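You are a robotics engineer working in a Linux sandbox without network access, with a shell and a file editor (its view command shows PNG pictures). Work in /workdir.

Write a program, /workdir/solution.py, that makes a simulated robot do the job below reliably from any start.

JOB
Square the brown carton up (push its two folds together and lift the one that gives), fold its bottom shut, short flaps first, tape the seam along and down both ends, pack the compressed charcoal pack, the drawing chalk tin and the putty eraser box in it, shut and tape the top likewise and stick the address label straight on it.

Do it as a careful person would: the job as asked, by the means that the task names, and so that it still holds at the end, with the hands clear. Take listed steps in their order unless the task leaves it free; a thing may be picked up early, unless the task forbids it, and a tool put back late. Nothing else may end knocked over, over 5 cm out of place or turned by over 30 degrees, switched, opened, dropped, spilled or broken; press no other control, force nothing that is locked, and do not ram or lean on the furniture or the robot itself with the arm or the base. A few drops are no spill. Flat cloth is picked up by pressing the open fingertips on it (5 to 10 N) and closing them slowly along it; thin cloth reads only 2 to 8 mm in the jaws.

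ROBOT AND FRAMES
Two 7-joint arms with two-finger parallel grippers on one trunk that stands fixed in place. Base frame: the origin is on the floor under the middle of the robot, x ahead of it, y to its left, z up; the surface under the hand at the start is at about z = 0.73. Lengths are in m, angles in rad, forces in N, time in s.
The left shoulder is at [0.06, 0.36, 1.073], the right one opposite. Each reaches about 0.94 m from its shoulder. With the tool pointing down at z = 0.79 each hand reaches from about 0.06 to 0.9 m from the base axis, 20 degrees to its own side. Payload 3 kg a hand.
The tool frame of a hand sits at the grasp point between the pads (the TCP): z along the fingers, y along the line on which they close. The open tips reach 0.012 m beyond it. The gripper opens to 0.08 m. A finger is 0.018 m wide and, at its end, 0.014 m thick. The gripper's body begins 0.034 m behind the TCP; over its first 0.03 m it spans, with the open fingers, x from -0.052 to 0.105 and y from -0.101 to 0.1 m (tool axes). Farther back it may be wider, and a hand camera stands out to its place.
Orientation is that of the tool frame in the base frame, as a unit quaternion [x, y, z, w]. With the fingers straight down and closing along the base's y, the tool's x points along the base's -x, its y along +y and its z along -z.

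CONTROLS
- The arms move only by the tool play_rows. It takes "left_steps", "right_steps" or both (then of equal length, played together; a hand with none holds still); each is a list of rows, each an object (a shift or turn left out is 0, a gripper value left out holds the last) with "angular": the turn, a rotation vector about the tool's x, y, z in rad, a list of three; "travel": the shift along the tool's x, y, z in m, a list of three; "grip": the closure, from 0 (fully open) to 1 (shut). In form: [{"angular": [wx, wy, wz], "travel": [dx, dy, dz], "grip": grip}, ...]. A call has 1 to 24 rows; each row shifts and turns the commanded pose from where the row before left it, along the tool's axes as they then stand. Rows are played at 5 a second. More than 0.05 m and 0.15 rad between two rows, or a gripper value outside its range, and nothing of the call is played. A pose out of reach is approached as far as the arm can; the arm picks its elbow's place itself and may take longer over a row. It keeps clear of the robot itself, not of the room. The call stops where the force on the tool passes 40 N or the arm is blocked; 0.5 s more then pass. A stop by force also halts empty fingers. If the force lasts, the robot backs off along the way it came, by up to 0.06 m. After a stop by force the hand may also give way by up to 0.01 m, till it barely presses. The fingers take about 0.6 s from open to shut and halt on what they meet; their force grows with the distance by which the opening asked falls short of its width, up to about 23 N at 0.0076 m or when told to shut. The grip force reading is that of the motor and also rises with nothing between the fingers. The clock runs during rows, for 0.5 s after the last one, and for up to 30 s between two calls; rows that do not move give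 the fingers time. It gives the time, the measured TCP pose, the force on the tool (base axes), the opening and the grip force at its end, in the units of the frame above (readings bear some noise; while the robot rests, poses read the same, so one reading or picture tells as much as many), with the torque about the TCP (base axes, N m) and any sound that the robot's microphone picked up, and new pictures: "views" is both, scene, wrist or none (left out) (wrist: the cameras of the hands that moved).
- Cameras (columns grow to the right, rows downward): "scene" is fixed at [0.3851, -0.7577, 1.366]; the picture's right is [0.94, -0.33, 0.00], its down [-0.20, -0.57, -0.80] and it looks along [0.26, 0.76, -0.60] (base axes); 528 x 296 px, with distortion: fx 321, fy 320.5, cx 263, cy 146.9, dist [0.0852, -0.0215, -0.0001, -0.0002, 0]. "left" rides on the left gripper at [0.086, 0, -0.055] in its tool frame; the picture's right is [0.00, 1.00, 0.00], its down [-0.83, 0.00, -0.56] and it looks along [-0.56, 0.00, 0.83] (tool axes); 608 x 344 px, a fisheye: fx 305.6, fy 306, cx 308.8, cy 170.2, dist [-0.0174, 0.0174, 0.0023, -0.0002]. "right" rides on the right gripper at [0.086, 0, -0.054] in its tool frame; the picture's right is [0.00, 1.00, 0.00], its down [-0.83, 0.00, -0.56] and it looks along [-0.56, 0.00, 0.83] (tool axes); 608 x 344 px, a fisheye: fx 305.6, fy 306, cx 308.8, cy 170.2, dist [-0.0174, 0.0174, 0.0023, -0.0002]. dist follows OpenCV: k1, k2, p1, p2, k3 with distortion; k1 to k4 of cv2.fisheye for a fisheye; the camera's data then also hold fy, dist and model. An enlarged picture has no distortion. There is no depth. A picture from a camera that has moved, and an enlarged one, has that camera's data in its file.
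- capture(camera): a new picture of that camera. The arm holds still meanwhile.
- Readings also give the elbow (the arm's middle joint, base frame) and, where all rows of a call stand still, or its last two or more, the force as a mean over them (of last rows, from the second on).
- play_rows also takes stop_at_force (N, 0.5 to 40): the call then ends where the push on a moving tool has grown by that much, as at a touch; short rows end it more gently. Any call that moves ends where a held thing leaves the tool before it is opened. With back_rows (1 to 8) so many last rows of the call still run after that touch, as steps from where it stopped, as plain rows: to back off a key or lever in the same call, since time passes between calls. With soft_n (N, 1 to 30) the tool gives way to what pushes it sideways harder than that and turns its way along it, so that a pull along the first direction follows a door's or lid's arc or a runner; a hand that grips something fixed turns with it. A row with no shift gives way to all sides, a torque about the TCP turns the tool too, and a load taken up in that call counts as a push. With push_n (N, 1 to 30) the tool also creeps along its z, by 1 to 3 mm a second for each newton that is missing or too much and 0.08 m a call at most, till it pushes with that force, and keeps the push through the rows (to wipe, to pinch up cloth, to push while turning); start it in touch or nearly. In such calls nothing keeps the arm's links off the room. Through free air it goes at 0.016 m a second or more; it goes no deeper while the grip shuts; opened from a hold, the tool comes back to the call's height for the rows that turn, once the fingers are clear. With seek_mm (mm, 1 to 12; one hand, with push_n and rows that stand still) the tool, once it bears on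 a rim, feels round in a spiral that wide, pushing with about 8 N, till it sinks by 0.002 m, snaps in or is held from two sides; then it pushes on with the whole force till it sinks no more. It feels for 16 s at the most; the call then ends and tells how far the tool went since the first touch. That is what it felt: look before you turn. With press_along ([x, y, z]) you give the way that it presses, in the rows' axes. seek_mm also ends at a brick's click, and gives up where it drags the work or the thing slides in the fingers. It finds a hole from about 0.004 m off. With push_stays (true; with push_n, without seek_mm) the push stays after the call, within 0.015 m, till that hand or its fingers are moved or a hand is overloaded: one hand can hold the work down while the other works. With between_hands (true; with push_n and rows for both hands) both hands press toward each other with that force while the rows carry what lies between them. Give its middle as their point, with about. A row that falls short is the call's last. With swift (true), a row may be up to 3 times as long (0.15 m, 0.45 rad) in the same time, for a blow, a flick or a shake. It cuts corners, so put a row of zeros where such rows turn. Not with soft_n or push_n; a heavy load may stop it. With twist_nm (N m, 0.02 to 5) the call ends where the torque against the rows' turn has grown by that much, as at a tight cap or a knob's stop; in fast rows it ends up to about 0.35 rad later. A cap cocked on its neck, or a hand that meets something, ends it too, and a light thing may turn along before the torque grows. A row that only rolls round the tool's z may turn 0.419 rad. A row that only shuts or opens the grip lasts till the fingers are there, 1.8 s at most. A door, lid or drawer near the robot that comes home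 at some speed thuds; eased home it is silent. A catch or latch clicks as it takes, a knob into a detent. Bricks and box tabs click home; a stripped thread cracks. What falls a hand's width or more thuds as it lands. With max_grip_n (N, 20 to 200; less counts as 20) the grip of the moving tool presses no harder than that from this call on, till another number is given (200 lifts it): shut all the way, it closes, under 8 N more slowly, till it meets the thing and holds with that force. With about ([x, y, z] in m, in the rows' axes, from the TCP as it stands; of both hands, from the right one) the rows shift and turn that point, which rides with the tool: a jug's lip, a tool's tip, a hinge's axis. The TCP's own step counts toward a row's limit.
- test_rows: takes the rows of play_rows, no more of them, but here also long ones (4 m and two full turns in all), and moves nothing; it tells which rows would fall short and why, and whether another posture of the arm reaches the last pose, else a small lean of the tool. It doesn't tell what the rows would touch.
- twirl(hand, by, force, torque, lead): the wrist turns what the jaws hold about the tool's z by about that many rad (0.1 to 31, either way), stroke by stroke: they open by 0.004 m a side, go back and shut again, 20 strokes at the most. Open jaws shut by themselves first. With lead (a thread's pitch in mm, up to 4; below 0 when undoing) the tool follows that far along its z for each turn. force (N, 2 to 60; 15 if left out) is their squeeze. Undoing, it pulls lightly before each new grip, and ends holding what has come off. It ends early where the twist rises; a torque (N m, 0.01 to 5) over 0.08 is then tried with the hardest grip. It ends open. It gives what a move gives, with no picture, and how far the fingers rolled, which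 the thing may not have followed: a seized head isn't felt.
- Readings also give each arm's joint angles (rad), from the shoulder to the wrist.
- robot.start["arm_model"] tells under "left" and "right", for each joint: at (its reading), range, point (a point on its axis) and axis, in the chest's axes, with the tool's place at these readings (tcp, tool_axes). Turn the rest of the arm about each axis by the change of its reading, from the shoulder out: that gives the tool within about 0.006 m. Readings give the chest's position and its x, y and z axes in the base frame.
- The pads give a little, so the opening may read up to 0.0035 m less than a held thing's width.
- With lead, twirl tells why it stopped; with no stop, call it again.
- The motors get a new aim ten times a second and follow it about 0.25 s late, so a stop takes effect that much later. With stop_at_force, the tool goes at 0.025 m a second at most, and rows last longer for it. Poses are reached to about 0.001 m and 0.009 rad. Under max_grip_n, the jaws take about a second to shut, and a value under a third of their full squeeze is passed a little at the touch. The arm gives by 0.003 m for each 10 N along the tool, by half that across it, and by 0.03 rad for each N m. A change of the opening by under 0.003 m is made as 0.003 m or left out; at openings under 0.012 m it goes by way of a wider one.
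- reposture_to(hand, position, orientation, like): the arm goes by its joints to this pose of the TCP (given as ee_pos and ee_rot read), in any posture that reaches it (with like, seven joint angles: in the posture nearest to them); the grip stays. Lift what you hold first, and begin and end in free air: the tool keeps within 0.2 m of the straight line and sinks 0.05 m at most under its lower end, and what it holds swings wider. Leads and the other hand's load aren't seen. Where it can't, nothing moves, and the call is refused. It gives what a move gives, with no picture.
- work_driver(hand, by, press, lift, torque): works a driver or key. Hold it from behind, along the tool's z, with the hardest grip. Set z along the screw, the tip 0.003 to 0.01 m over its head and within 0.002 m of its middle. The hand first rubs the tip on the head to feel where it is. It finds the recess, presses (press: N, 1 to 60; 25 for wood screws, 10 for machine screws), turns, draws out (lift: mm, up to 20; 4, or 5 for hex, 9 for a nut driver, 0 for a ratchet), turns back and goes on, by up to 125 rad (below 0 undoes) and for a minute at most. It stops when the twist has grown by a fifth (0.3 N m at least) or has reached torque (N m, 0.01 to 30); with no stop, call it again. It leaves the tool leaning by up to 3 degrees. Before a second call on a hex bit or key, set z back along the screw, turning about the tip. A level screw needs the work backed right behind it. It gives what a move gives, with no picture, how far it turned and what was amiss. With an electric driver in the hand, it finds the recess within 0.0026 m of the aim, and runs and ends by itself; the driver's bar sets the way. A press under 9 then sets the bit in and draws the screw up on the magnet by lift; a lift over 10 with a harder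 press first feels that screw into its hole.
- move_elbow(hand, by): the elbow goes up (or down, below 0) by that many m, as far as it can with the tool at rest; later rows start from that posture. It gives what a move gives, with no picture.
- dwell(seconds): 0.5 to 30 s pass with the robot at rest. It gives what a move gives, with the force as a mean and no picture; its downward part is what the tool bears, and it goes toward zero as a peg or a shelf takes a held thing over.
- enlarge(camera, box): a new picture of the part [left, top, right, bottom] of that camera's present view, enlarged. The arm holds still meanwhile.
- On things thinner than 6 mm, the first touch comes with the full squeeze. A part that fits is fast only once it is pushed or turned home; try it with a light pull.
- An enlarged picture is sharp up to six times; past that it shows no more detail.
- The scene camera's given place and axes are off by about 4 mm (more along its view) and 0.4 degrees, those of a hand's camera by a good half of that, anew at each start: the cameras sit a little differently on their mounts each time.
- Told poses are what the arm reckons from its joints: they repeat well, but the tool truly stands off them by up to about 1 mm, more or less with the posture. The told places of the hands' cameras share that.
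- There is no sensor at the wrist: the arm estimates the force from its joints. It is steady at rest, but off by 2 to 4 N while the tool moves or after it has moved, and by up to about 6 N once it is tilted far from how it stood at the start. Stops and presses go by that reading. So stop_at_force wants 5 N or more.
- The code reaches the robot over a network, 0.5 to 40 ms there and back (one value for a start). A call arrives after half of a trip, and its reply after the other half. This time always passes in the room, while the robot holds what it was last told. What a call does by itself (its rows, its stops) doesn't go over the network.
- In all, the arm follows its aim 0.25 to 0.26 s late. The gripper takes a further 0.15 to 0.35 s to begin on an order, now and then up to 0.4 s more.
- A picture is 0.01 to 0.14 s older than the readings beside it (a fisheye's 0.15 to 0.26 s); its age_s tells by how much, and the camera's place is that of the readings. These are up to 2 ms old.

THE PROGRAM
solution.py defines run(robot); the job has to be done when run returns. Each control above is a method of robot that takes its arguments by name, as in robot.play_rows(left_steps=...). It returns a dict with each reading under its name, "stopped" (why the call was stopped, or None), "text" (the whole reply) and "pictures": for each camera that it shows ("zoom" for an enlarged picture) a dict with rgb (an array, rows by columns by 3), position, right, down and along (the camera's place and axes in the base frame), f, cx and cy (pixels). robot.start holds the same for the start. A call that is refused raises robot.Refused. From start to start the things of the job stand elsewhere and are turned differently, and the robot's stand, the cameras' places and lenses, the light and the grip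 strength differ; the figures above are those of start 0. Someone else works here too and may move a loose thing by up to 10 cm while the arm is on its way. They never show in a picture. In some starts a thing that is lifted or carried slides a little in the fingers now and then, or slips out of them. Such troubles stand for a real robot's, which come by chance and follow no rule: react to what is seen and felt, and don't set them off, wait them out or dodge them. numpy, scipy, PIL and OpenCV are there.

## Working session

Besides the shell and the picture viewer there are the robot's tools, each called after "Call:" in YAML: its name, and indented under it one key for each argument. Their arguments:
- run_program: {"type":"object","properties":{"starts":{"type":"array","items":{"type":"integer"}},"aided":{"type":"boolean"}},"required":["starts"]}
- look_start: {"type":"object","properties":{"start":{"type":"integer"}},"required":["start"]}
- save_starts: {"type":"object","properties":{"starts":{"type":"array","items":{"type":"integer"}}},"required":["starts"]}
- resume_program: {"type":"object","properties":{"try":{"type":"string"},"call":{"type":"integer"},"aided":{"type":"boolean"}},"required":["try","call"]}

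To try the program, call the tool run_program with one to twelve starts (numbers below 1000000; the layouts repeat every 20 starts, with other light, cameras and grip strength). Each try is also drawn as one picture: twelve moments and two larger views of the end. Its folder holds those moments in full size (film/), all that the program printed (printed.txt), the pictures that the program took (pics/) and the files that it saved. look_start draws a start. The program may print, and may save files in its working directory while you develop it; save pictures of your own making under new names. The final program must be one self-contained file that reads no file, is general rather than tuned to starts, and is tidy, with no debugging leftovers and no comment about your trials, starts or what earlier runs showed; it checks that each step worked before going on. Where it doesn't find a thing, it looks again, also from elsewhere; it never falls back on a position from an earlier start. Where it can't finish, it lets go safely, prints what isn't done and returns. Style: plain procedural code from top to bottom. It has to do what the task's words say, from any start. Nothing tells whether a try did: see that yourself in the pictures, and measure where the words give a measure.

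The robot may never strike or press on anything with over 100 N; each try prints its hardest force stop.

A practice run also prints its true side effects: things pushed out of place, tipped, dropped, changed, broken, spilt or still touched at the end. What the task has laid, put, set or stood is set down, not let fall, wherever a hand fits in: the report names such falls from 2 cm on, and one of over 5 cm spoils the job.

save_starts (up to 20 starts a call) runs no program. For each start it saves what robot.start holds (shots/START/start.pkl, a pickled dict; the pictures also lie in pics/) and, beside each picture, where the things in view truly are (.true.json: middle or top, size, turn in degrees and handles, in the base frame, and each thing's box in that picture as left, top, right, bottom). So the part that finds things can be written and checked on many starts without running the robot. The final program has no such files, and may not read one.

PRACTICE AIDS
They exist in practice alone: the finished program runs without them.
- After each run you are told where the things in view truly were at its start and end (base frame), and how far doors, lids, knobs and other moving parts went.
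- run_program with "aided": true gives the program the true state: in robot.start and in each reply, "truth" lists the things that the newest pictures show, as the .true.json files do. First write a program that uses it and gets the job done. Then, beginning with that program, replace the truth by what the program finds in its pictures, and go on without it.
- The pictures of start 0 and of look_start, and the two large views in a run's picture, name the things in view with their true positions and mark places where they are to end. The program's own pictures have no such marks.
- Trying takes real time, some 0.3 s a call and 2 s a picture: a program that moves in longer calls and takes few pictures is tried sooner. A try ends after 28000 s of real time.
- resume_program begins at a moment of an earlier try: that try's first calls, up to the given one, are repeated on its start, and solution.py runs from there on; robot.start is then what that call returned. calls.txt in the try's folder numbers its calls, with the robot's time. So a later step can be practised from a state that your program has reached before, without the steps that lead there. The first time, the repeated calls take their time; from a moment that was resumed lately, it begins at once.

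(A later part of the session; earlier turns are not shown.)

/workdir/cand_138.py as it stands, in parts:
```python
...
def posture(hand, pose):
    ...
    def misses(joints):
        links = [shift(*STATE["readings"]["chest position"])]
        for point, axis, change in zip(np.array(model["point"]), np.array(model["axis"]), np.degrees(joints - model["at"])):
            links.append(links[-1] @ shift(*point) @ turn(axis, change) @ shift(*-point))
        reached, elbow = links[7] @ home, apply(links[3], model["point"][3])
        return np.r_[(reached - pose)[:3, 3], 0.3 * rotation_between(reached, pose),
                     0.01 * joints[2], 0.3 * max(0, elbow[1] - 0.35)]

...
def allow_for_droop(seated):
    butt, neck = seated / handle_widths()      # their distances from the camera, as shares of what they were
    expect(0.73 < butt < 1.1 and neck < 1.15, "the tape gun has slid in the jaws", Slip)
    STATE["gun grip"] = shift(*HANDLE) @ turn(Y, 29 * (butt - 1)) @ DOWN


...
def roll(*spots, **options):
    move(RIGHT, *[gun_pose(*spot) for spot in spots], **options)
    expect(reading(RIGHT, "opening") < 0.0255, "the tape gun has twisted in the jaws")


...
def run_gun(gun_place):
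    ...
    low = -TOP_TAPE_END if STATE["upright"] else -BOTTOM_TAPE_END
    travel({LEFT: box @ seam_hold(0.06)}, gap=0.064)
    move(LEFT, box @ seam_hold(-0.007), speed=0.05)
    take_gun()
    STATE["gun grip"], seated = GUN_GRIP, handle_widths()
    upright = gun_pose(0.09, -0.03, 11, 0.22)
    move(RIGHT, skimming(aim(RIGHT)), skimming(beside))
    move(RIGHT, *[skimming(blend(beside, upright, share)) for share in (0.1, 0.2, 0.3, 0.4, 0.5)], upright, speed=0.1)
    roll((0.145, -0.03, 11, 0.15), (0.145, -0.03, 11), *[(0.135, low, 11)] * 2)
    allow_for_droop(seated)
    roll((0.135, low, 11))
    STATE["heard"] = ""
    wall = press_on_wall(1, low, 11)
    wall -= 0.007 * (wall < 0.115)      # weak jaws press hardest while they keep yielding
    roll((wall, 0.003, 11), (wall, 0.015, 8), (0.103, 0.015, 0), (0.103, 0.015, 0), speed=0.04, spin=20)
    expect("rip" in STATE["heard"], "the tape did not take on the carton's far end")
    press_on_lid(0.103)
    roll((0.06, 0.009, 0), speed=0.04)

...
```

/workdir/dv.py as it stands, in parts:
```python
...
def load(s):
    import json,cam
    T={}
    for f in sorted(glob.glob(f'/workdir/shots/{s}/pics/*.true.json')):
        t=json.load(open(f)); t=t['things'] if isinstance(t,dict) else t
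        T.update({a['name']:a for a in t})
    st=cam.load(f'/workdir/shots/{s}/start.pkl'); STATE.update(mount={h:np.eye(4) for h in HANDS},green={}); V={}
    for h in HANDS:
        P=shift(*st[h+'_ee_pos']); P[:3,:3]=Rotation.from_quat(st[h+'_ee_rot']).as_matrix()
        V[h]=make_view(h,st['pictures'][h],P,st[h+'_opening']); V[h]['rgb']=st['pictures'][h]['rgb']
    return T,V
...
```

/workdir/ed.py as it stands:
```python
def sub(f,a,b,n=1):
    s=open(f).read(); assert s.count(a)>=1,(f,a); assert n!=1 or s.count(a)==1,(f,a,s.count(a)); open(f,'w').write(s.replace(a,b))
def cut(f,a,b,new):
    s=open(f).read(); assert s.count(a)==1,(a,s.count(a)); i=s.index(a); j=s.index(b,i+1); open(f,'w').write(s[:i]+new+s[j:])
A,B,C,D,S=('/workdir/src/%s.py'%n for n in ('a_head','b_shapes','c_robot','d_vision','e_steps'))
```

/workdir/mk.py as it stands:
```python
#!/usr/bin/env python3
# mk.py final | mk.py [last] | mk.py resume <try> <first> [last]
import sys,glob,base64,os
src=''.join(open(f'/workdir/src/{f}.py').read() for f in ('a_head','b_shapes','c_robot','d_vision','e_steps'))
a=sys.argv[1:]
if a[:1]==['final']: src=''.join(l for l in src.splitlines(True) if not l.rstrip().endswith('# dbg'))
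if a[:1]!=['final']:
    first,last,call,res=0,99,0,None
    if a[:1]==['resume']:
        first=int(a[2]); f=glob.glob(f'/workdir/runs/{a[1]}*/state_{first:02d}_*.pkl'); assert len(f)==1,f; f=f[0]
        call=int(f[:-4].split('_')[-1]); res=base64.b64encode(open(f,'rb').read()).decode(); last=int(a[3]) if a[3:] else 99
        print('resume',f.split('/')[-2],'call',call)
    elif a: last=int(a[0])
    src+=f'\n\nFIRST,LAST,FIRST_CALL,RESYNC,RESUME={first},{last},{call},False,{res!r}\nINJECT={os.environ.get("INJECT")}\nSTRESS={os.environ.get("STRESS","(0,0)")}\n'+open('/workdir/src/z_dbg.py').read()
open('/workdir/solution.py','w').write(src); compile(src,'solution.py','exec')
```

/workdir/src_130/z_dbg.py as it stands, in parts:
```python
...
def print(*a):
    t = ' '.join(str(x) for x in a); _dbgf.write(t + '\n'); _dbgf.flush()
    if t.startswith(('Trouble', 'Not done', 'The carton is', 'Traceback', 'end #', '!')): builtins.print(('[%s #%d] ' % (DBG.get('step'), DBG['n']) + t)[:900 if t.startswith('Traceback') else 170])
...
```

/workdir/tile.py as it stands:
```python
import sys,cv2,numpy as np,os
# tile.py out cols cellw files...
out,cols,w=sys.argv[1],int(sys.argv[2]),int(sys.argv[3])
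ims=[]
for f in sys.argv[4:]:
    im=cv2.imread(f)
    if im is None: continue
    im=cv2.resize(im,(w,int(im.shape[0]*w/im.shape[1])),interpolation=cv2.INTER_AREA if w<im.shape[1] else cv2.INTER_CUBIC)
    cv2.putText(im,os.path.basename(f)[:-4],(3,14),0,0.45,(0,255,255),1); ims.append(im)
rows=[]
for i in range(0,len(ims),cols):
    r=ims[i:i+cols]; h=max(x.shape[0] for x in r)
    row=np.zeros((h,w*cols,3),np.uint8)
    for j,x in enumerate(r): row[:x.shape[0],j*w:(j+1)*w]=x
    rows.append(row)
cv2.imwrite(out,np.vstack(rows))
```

View /workdir/v/a.png

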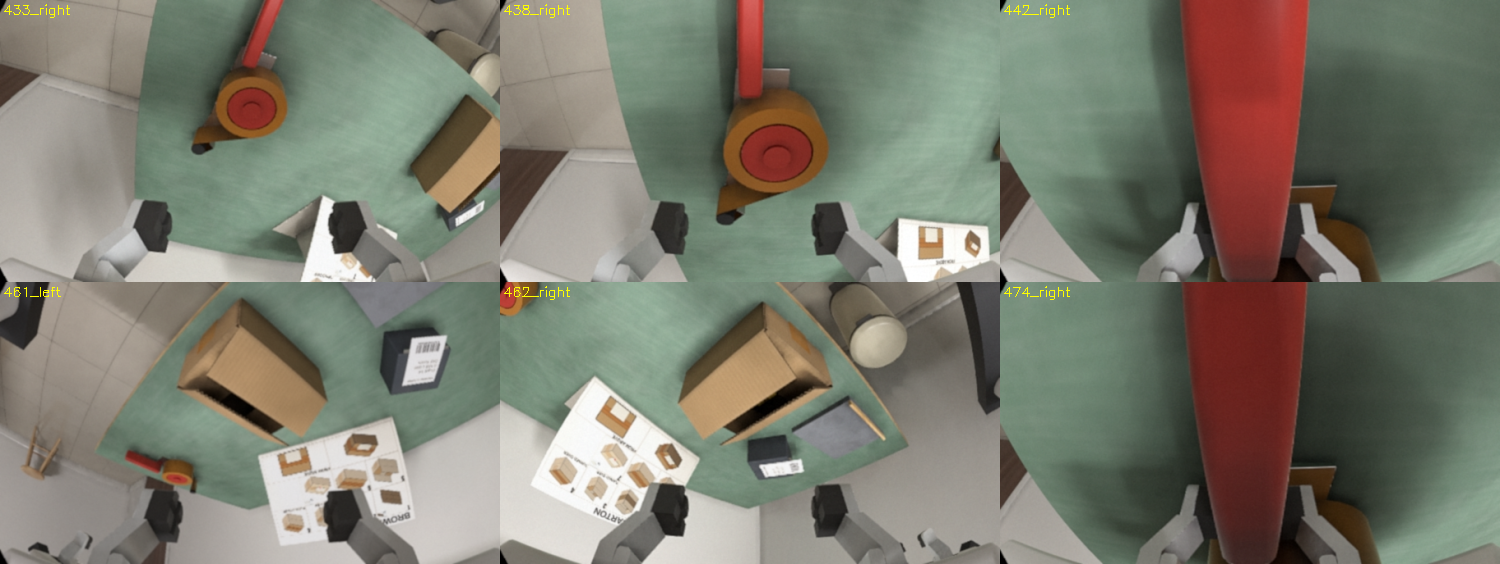

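```bash
cd /workdir && cat > solution.py <<'E'
import cv2, numpy as np
def run(robot):
    s=robot.start
    print({k:s[k] for k in s if k.startswith('right_') and 'joint' not in k}, s.get('stopped'))
    for cam in ('right','left','scene'):
        r=robot.capture(camera=cam); cv2.imwrite(cam+'_x.png',np.asarray(r['pictures'][cam]['rgb'])[:,:,::-1])
        t=r.get('truth'); t=t['things'] if isinstance(t,dict) else t
        print([(a['name'],a['centre'],a['yaw'],a.get('tilt')) for a in t if a['name'] in ('red tape gun','brown carton')])
    r=robot.enlarge(camera='scene',box=[200,40,400,190]); cv2.imwrite('zoom_x.png',np.asarray(r['pictures']['zoom']['rgb'])[:,:,::-1])
E
```

```text
(no output)
```

Call:
resume_program:
  try: "138_start305"
  call: 396
  aided: true

```text
start 305: the program ran to its end; ended at 711 s after 4 calls; force stops 1, the hardest at 40 N; side effects: parcel back top is still touched; parcel front top is still touched; parcel gun is still touched; picture: runs/139_start305/film.png
truly, at the start (base frame, m): brown carton middle [0.684, -0.128, 0.732], turned -107.0 degrees; compressed charcoal pack middle [0.567, 0.132, 0.76], turned 92.0 degrees; brown carton inside top [0.646, -0.116, 0.813], turned -107.0 degrees; drawing chalk tin middle [0.658, 0.12, 0.759], turned 92.0 degrees; putty eraser box middle [0.644, 0.235, 0.765], turned -178.0 degrees; address label middle [0.784, 0.107, 0.805], turned -120.0 degrees; order board middle [0.611, 0.164, 0.746], turned 92.0 degrees; brown carton back wall middle [0.636, -0.28, 0.741], turned to 178.0 degrees (shut 90.0, open 0.0); brown carton back bottom flap middle [0.554, -0.255, 0.741], turned to 0.0 degrees (shut 90.0, open 0.0); brown carton back top flap middle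 [0.719, -0.306, 0.741], turned to 0.0 degrees (shut 90.0, open 0.0); label feeder middle [0.807, 0.094, 0.767], turned -120.0 degrees; brown carton front bottom flap middle [0.602, -0.102, 0.732], turned to 0.0 degrees (shut 90.0, open 0.0); brown carton front top flap middle [0.767, -0.154, 0.732], turned to 0.0 degrees (shut 90.0, open 0.0); brown carton left wall middle [0.693, -0.099, 0.738], turned to 2.0 degrees (shut 90.0, open 0.0); red tape gun middle [0.697, -0.548, 0.759], turned -8.0 degrees; brown carton left bottom flap middle [0.614, -0.074, 0.738], turned to 0.0 degrees (shut 90.0, open 0.0)
truly, at the end (base frame, m): brown carton middle [0.625, -0.253, 0.777], turned 180.0 degrees; address label middle [0.784, 0.107, 0.805], turned -120.0 degrees; brown carton right top flap middle [0.551, -0.169, 0.819], turned to 90.7 degrees (shut 90.0, open 0.0); brown carton back top flap middle [0.619, -0.13, 0.825], turned to 87.9 degrees (shut 90.0, open 0.0); brown carton front top flap middle [0.625, -0.212, 0.825], turned to 87.5 degrees (shut 90.0, open 0.0); brown carton right wall middle [0.51, -0.171, 0.777], turned to 87.6 degrees (shut 90.0, open 0.0); red tape gun middle [0.792, -0.172, 0.891], turned -3.0 degrees; brown carton back wall middle [0.619, -0.089, 0.777], turned to 92.4 degrees (shut 90.0, open 0.0); brown carton left top flap middle [0.693, -0.173, 0.819], turned to 90.7 degrees (shut 90.0, open 0.0); brown carton left wall middle [0.734, -0.171, 0.777], turned to 87.6 degrees (shut 90.0, open 0.0); label feeder middle [0.807, 0.094, 0.767], turned -120.0 degrees; leaflet middle [1.045, -0.251, 0.863], turned -107.0 degrees; order board middle [0.611, 0.164, 0.746], turned 92.0 degrees
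truly, parts that move: brown carton back wall turns from 90 (shut) to 0 (open) degrees: 178 at the start, 45 to 178 on the way, 92.4 at the end; brown carton back bottom flap turns from 90 (shut) to 0 (open) degrees: 0 at the start, -2.3 to 90.3 on the way, 90 at the end; brown carton back top flap turns from 90 (shut) to 0 (open) degrees: 0 at the start, -85 to 90.3 on the way, 87.9 at the end; brown carton front bottom flap turns from 90 (shut) to 0 (open) degrees: 0 at the start, 0 to 90.3 on the way, 90 at the end; brown carton front top flap turns from 90 (shut) to 0 (open) degrees: 0 at the start, -85 to 90.3 on the way, 87.5 at the end; brown carton left wall turns from 90 (shut) to 0 (open) degrees: 2 at the start, 2 to 135 on the way, 87.6 at the end; brown carton left bottom flap turns from 90 (shut) to 0 (open) degrees: 0 at the start, 0 to 152.3 on the way, 89.7 at the end; brown carton left top flap turns from 90 (shut) to 0 (open) degrees: 0 at the start, 0 to 151.4 on the way, 90.7 at the end
{'right_ee_pos': [0.7559, -0.1654, 0.9764], 'right_ee_rot': [0.445, 0.551, 0.551, -0.442], 'right_contact_force': [-3.2, 1.4, 7.7], 'right_moment': [-0.35, 0.18, -0.47], 'right_opening': 0.0218, 'right_grasp_force': 43.5, 'right_elbow': [0.3478, -0.3639, 1.228]} stopped in row 9 (right hand): the force on the tool passed its limit at 40 N (the readings are from after the stop); the commanded pose is now the measured one
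[('brown carton', [0.625, -0.253, 0.777], 180.0, 90), ('red tape gun', [0.793, -0.172, 0.891], -3.0, 89)]
[('brown carton', [0.625, -0.253, 0.777], 180.0, 90), ('red tape gun', [0.793, -0.172, 0.891], -3.0, 89)]
[('brown carton', [0.625, -0.253, 0.777], 180.0, 90), ('red tape gun', [0.792, -0.172, 0.891], -3.0, 89)]
```

```bash
cd /workdir && cp cand_138.py solution.py && python3 tile.py v/a.png 3 450 runs/139_start305/right_x.png runs/139_start305/scene_x.png runs/139_start305/zoom_x.png
```

```text
(no output)
```

View /workdir/v/a.png

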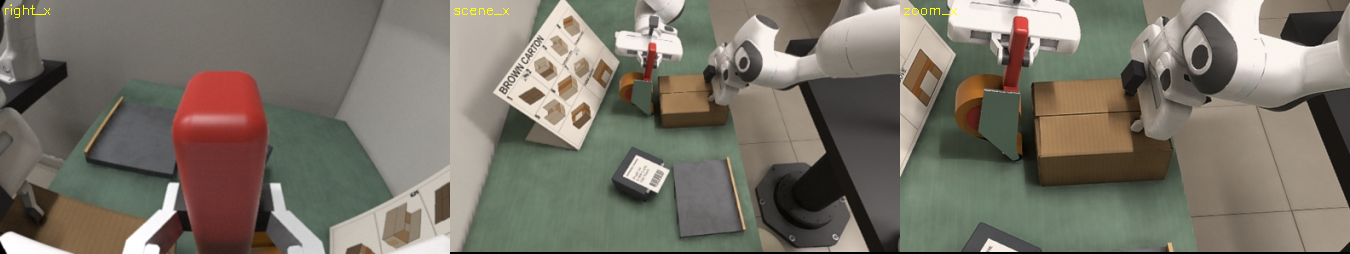

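```bash
cd /workdir && python3 - <<'E'
from ed import *
sub(S,"(0.145, -0.03, 11), *[(0.135, low, 11)] * 2)\n    allow_for_droop(seated)\n    roll((0.135, low, 11))","(0.145, -0.03, 11), *[(0.135, -0.03, 11)] * 2)\n    allow_for_droop(seated)\n    roll(*[(0.135, low, 11)] * 2)")
E
python3 mk.py final; diff cand_138.py solution.py; cat > chk.py <<'E'
# chk.py <try prefix>: per start: goods in carton, bottom seam, bottom far end, top far end, final views
import sys,glob,json,cv2,numpy as np
rows=[]
for d in sorted(glob.glob(f'/workdir/runs/{sys.argv[1]}_*'))[int(sys.argv[2]):int(sys.argv[3])]:
    J=[(f,json.load(open(f))) for f in sorted(glob.glob(d+'/pics/*.json'),key=lambda f:int(f.split('/')[-1].split('_')[0])) if not f.endswith('true.json')]
    far=[f for f,j in J if f.endswith('right.json') and j['along'][0]<-0.2 and j['position'][0]>0.75 and j['position'][2]<1.0 and j['along'][2]<-0.1 and j['along'][1]>0.2 and j['position'][1]<-0.28]
    ins=[f for f,j in J if f.endswith('left.json') and j['position'][1]<-0.2 and j['position'][2]>1.0 and abs(j['right'][0])>0.97]
    last=[f for f,j in J if f.endswith('left.json')][-1]
    def im(f,c=None):
        a=cv2.imread(f[:-4]+'png'); return cv2.resize(a if c is None else a[c[1]:c[3],c[0]:c[2]],(256,190),interpolation=cv2.INTER_AREA)
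    idx={f:i for i,(f,j) in enumerate(J)}
    blank=np.zeros((190,256,3),np.uint8)
    C=(130,0,480,260)
    t=[im(J[idx[far[0]]-1][0],C) if far else blank, im(far[0],C) if far else blank, im(ins[-1],(90,0,520,320)) if ins else blank, im(far[-1],C) if far else blank, im(last,C)]
    e=cv2.imread(sorted(glob.glob(d+'/film/*.png'))[-1]); t.append(cv2.resize(e,(338,190),interpolation=cv2.INTER_AREA))
    r=np.hstack(t); cv2.putText(r,d.split('start')[-1],(3,16),0,0.6,(0,255,255),2); rows.append(r)
cv2.imwrite(sys.argv[4],np.vstack(rows))
E
python3 chk.py 138 0 6 v/a.png; python3 chk.py 138 6 12 v/b.png
```

```text
1282c1282
<     roll((0.145, -0.03, 11, 0.15), (0.145, -0.03, 11), *[(0.135, low, 11)] * 2)
---
>     roll((0.145, -0.03, 11, 0.15), (0.145, -0.03, 11), *[(0.135, -0.03, 11)] * 2)
1284c1284
<     roll((0.135, low, 11))
---
>     roll(*[(0.135, low, 11)] * 2)
```

View /workdir/v/a.png

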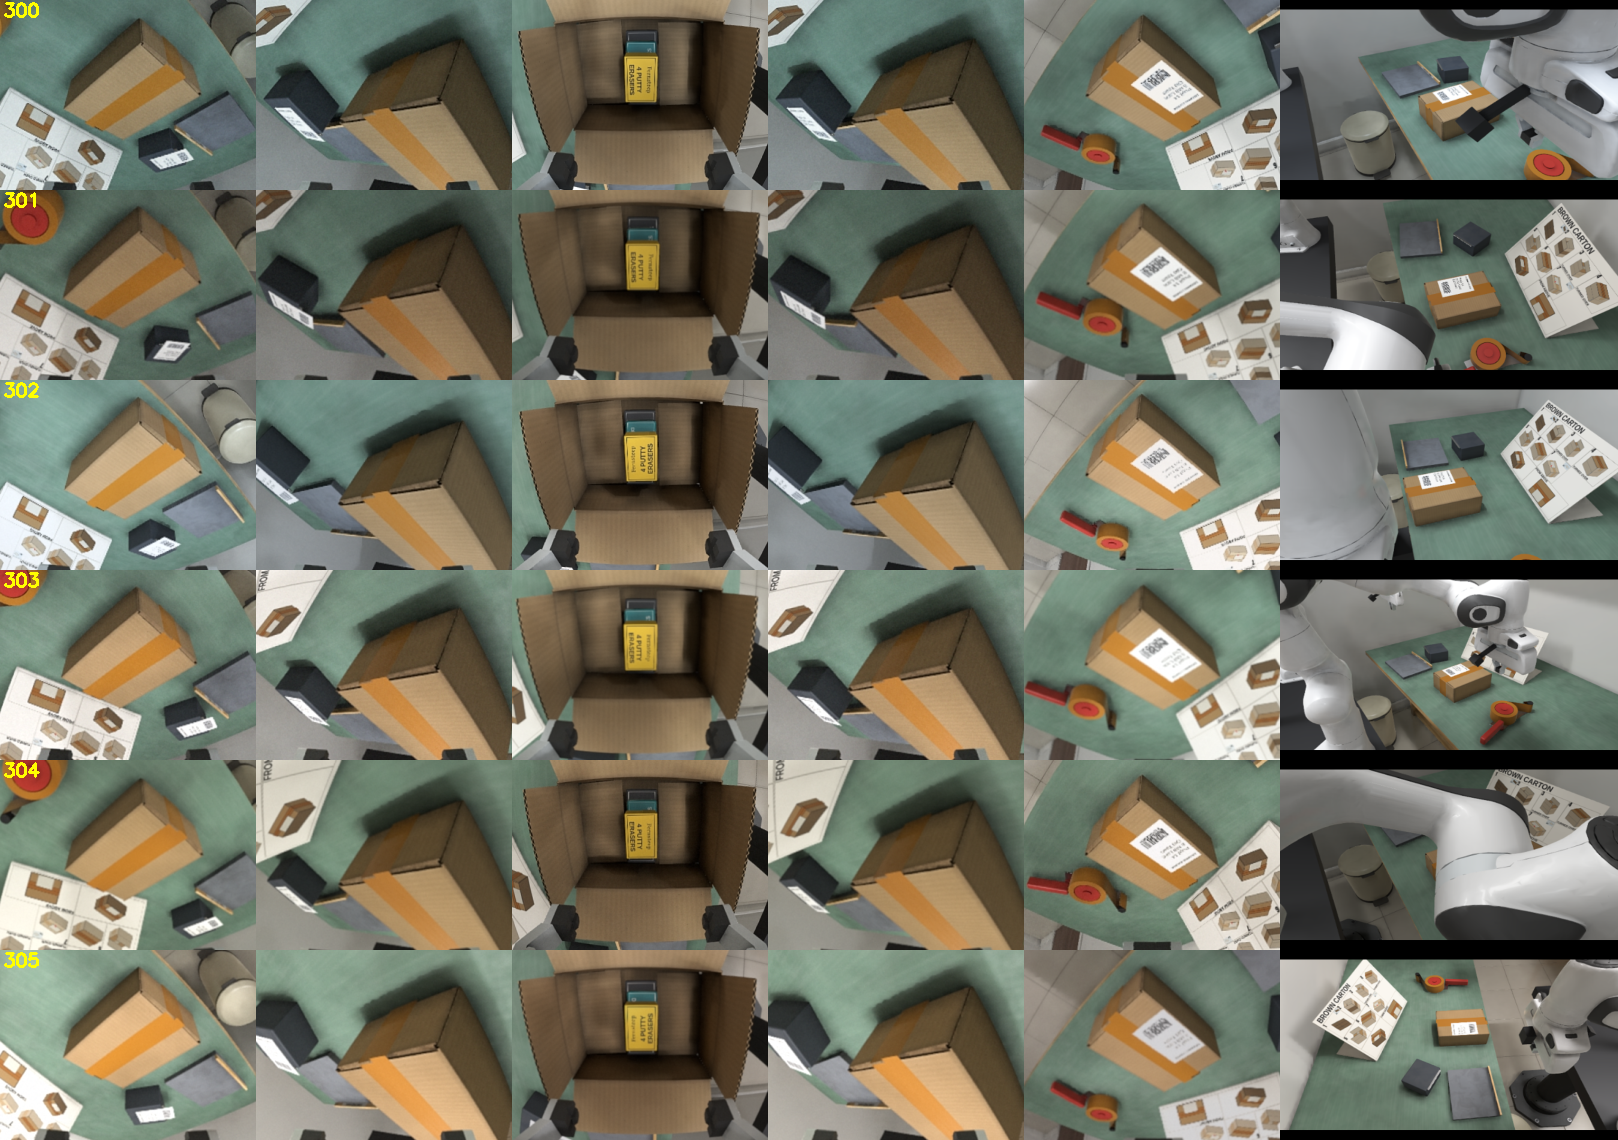

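View /workdir/v/b.png

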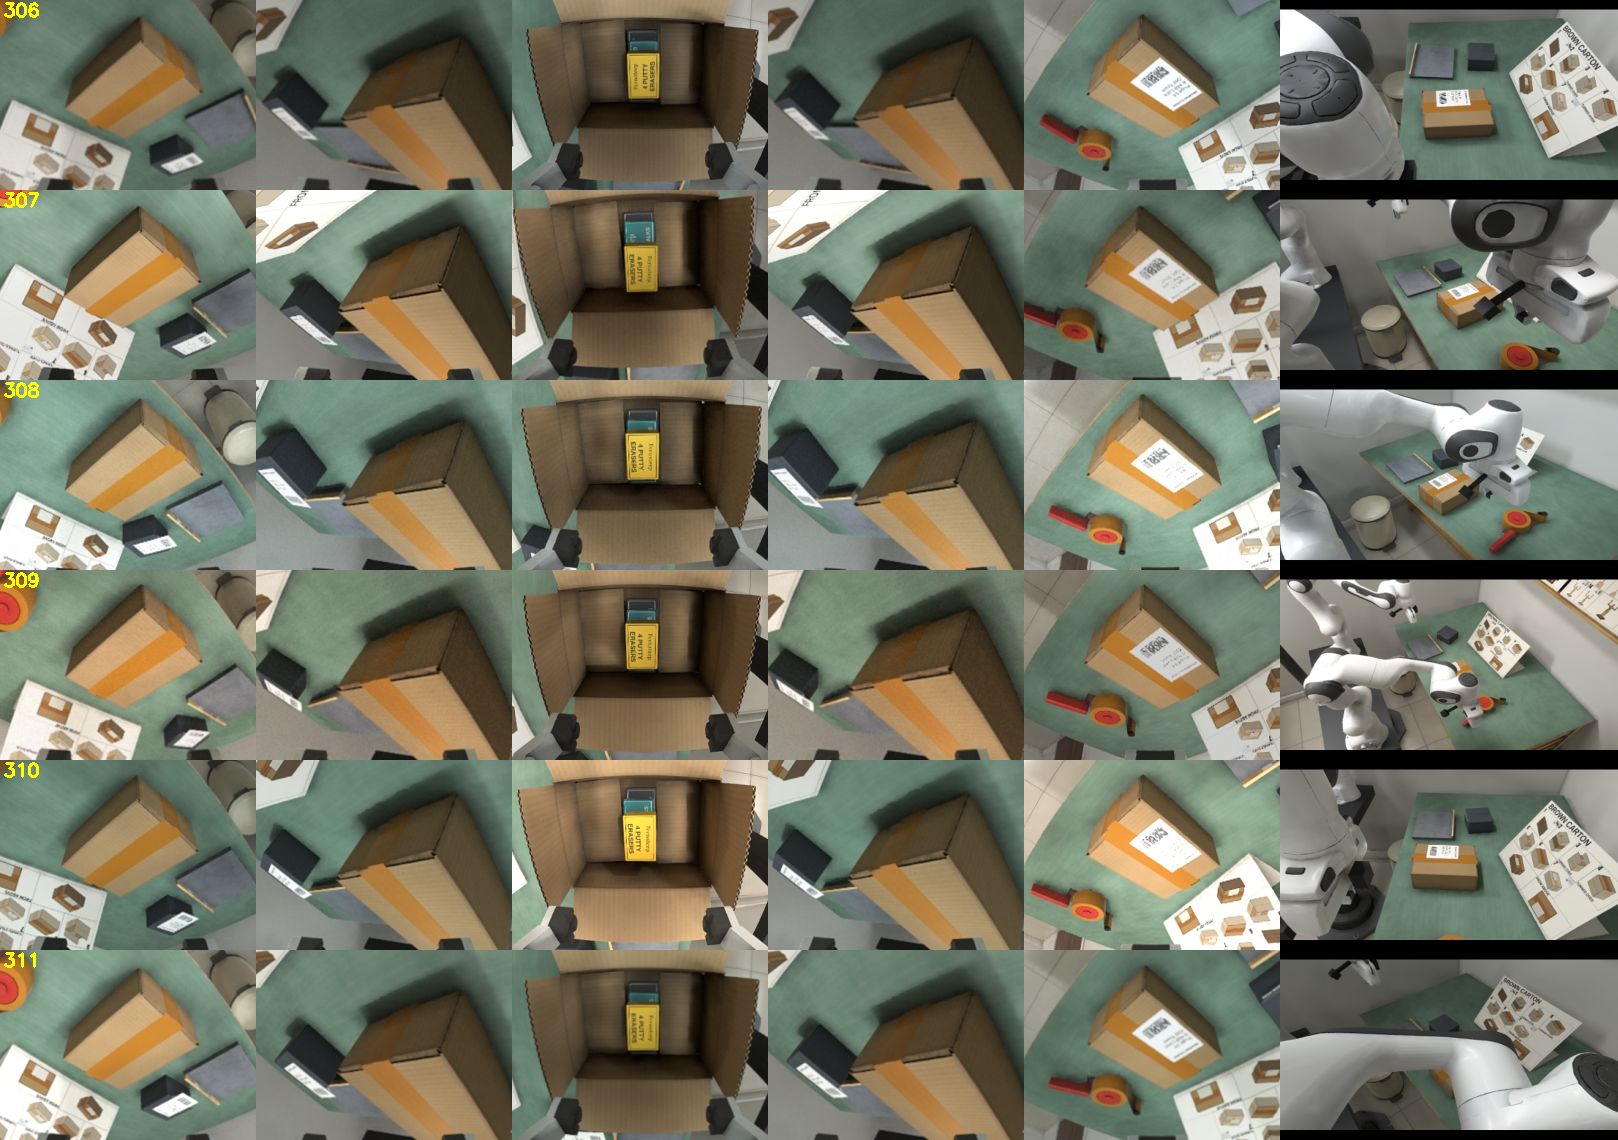

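```bash
cd /workdir && cp solution.py cand_140.py && sed -i "s/ and j\['position'\]\[2\]<1.0 and j\['along'\]\[2\]<-0.1/ and j['position'][2]<1.08 and j['along'][2]<-0.1/" chk.py && python3 chk.py 138 0 6 v/a.png && python3 chk.py 138 6 12 v/b.png && python3 -c "
import cv2,numpy as np
a,b=(cv2.imread(f'v/{n}.png')[:,:512] for n in 'ab'); m=np.vstack([a,b]); cv2.imwrite('v/c.png',np.hstack([m[i*760:(i+1)*760] for i in range(3)]))"
```

```text
(no output)
```

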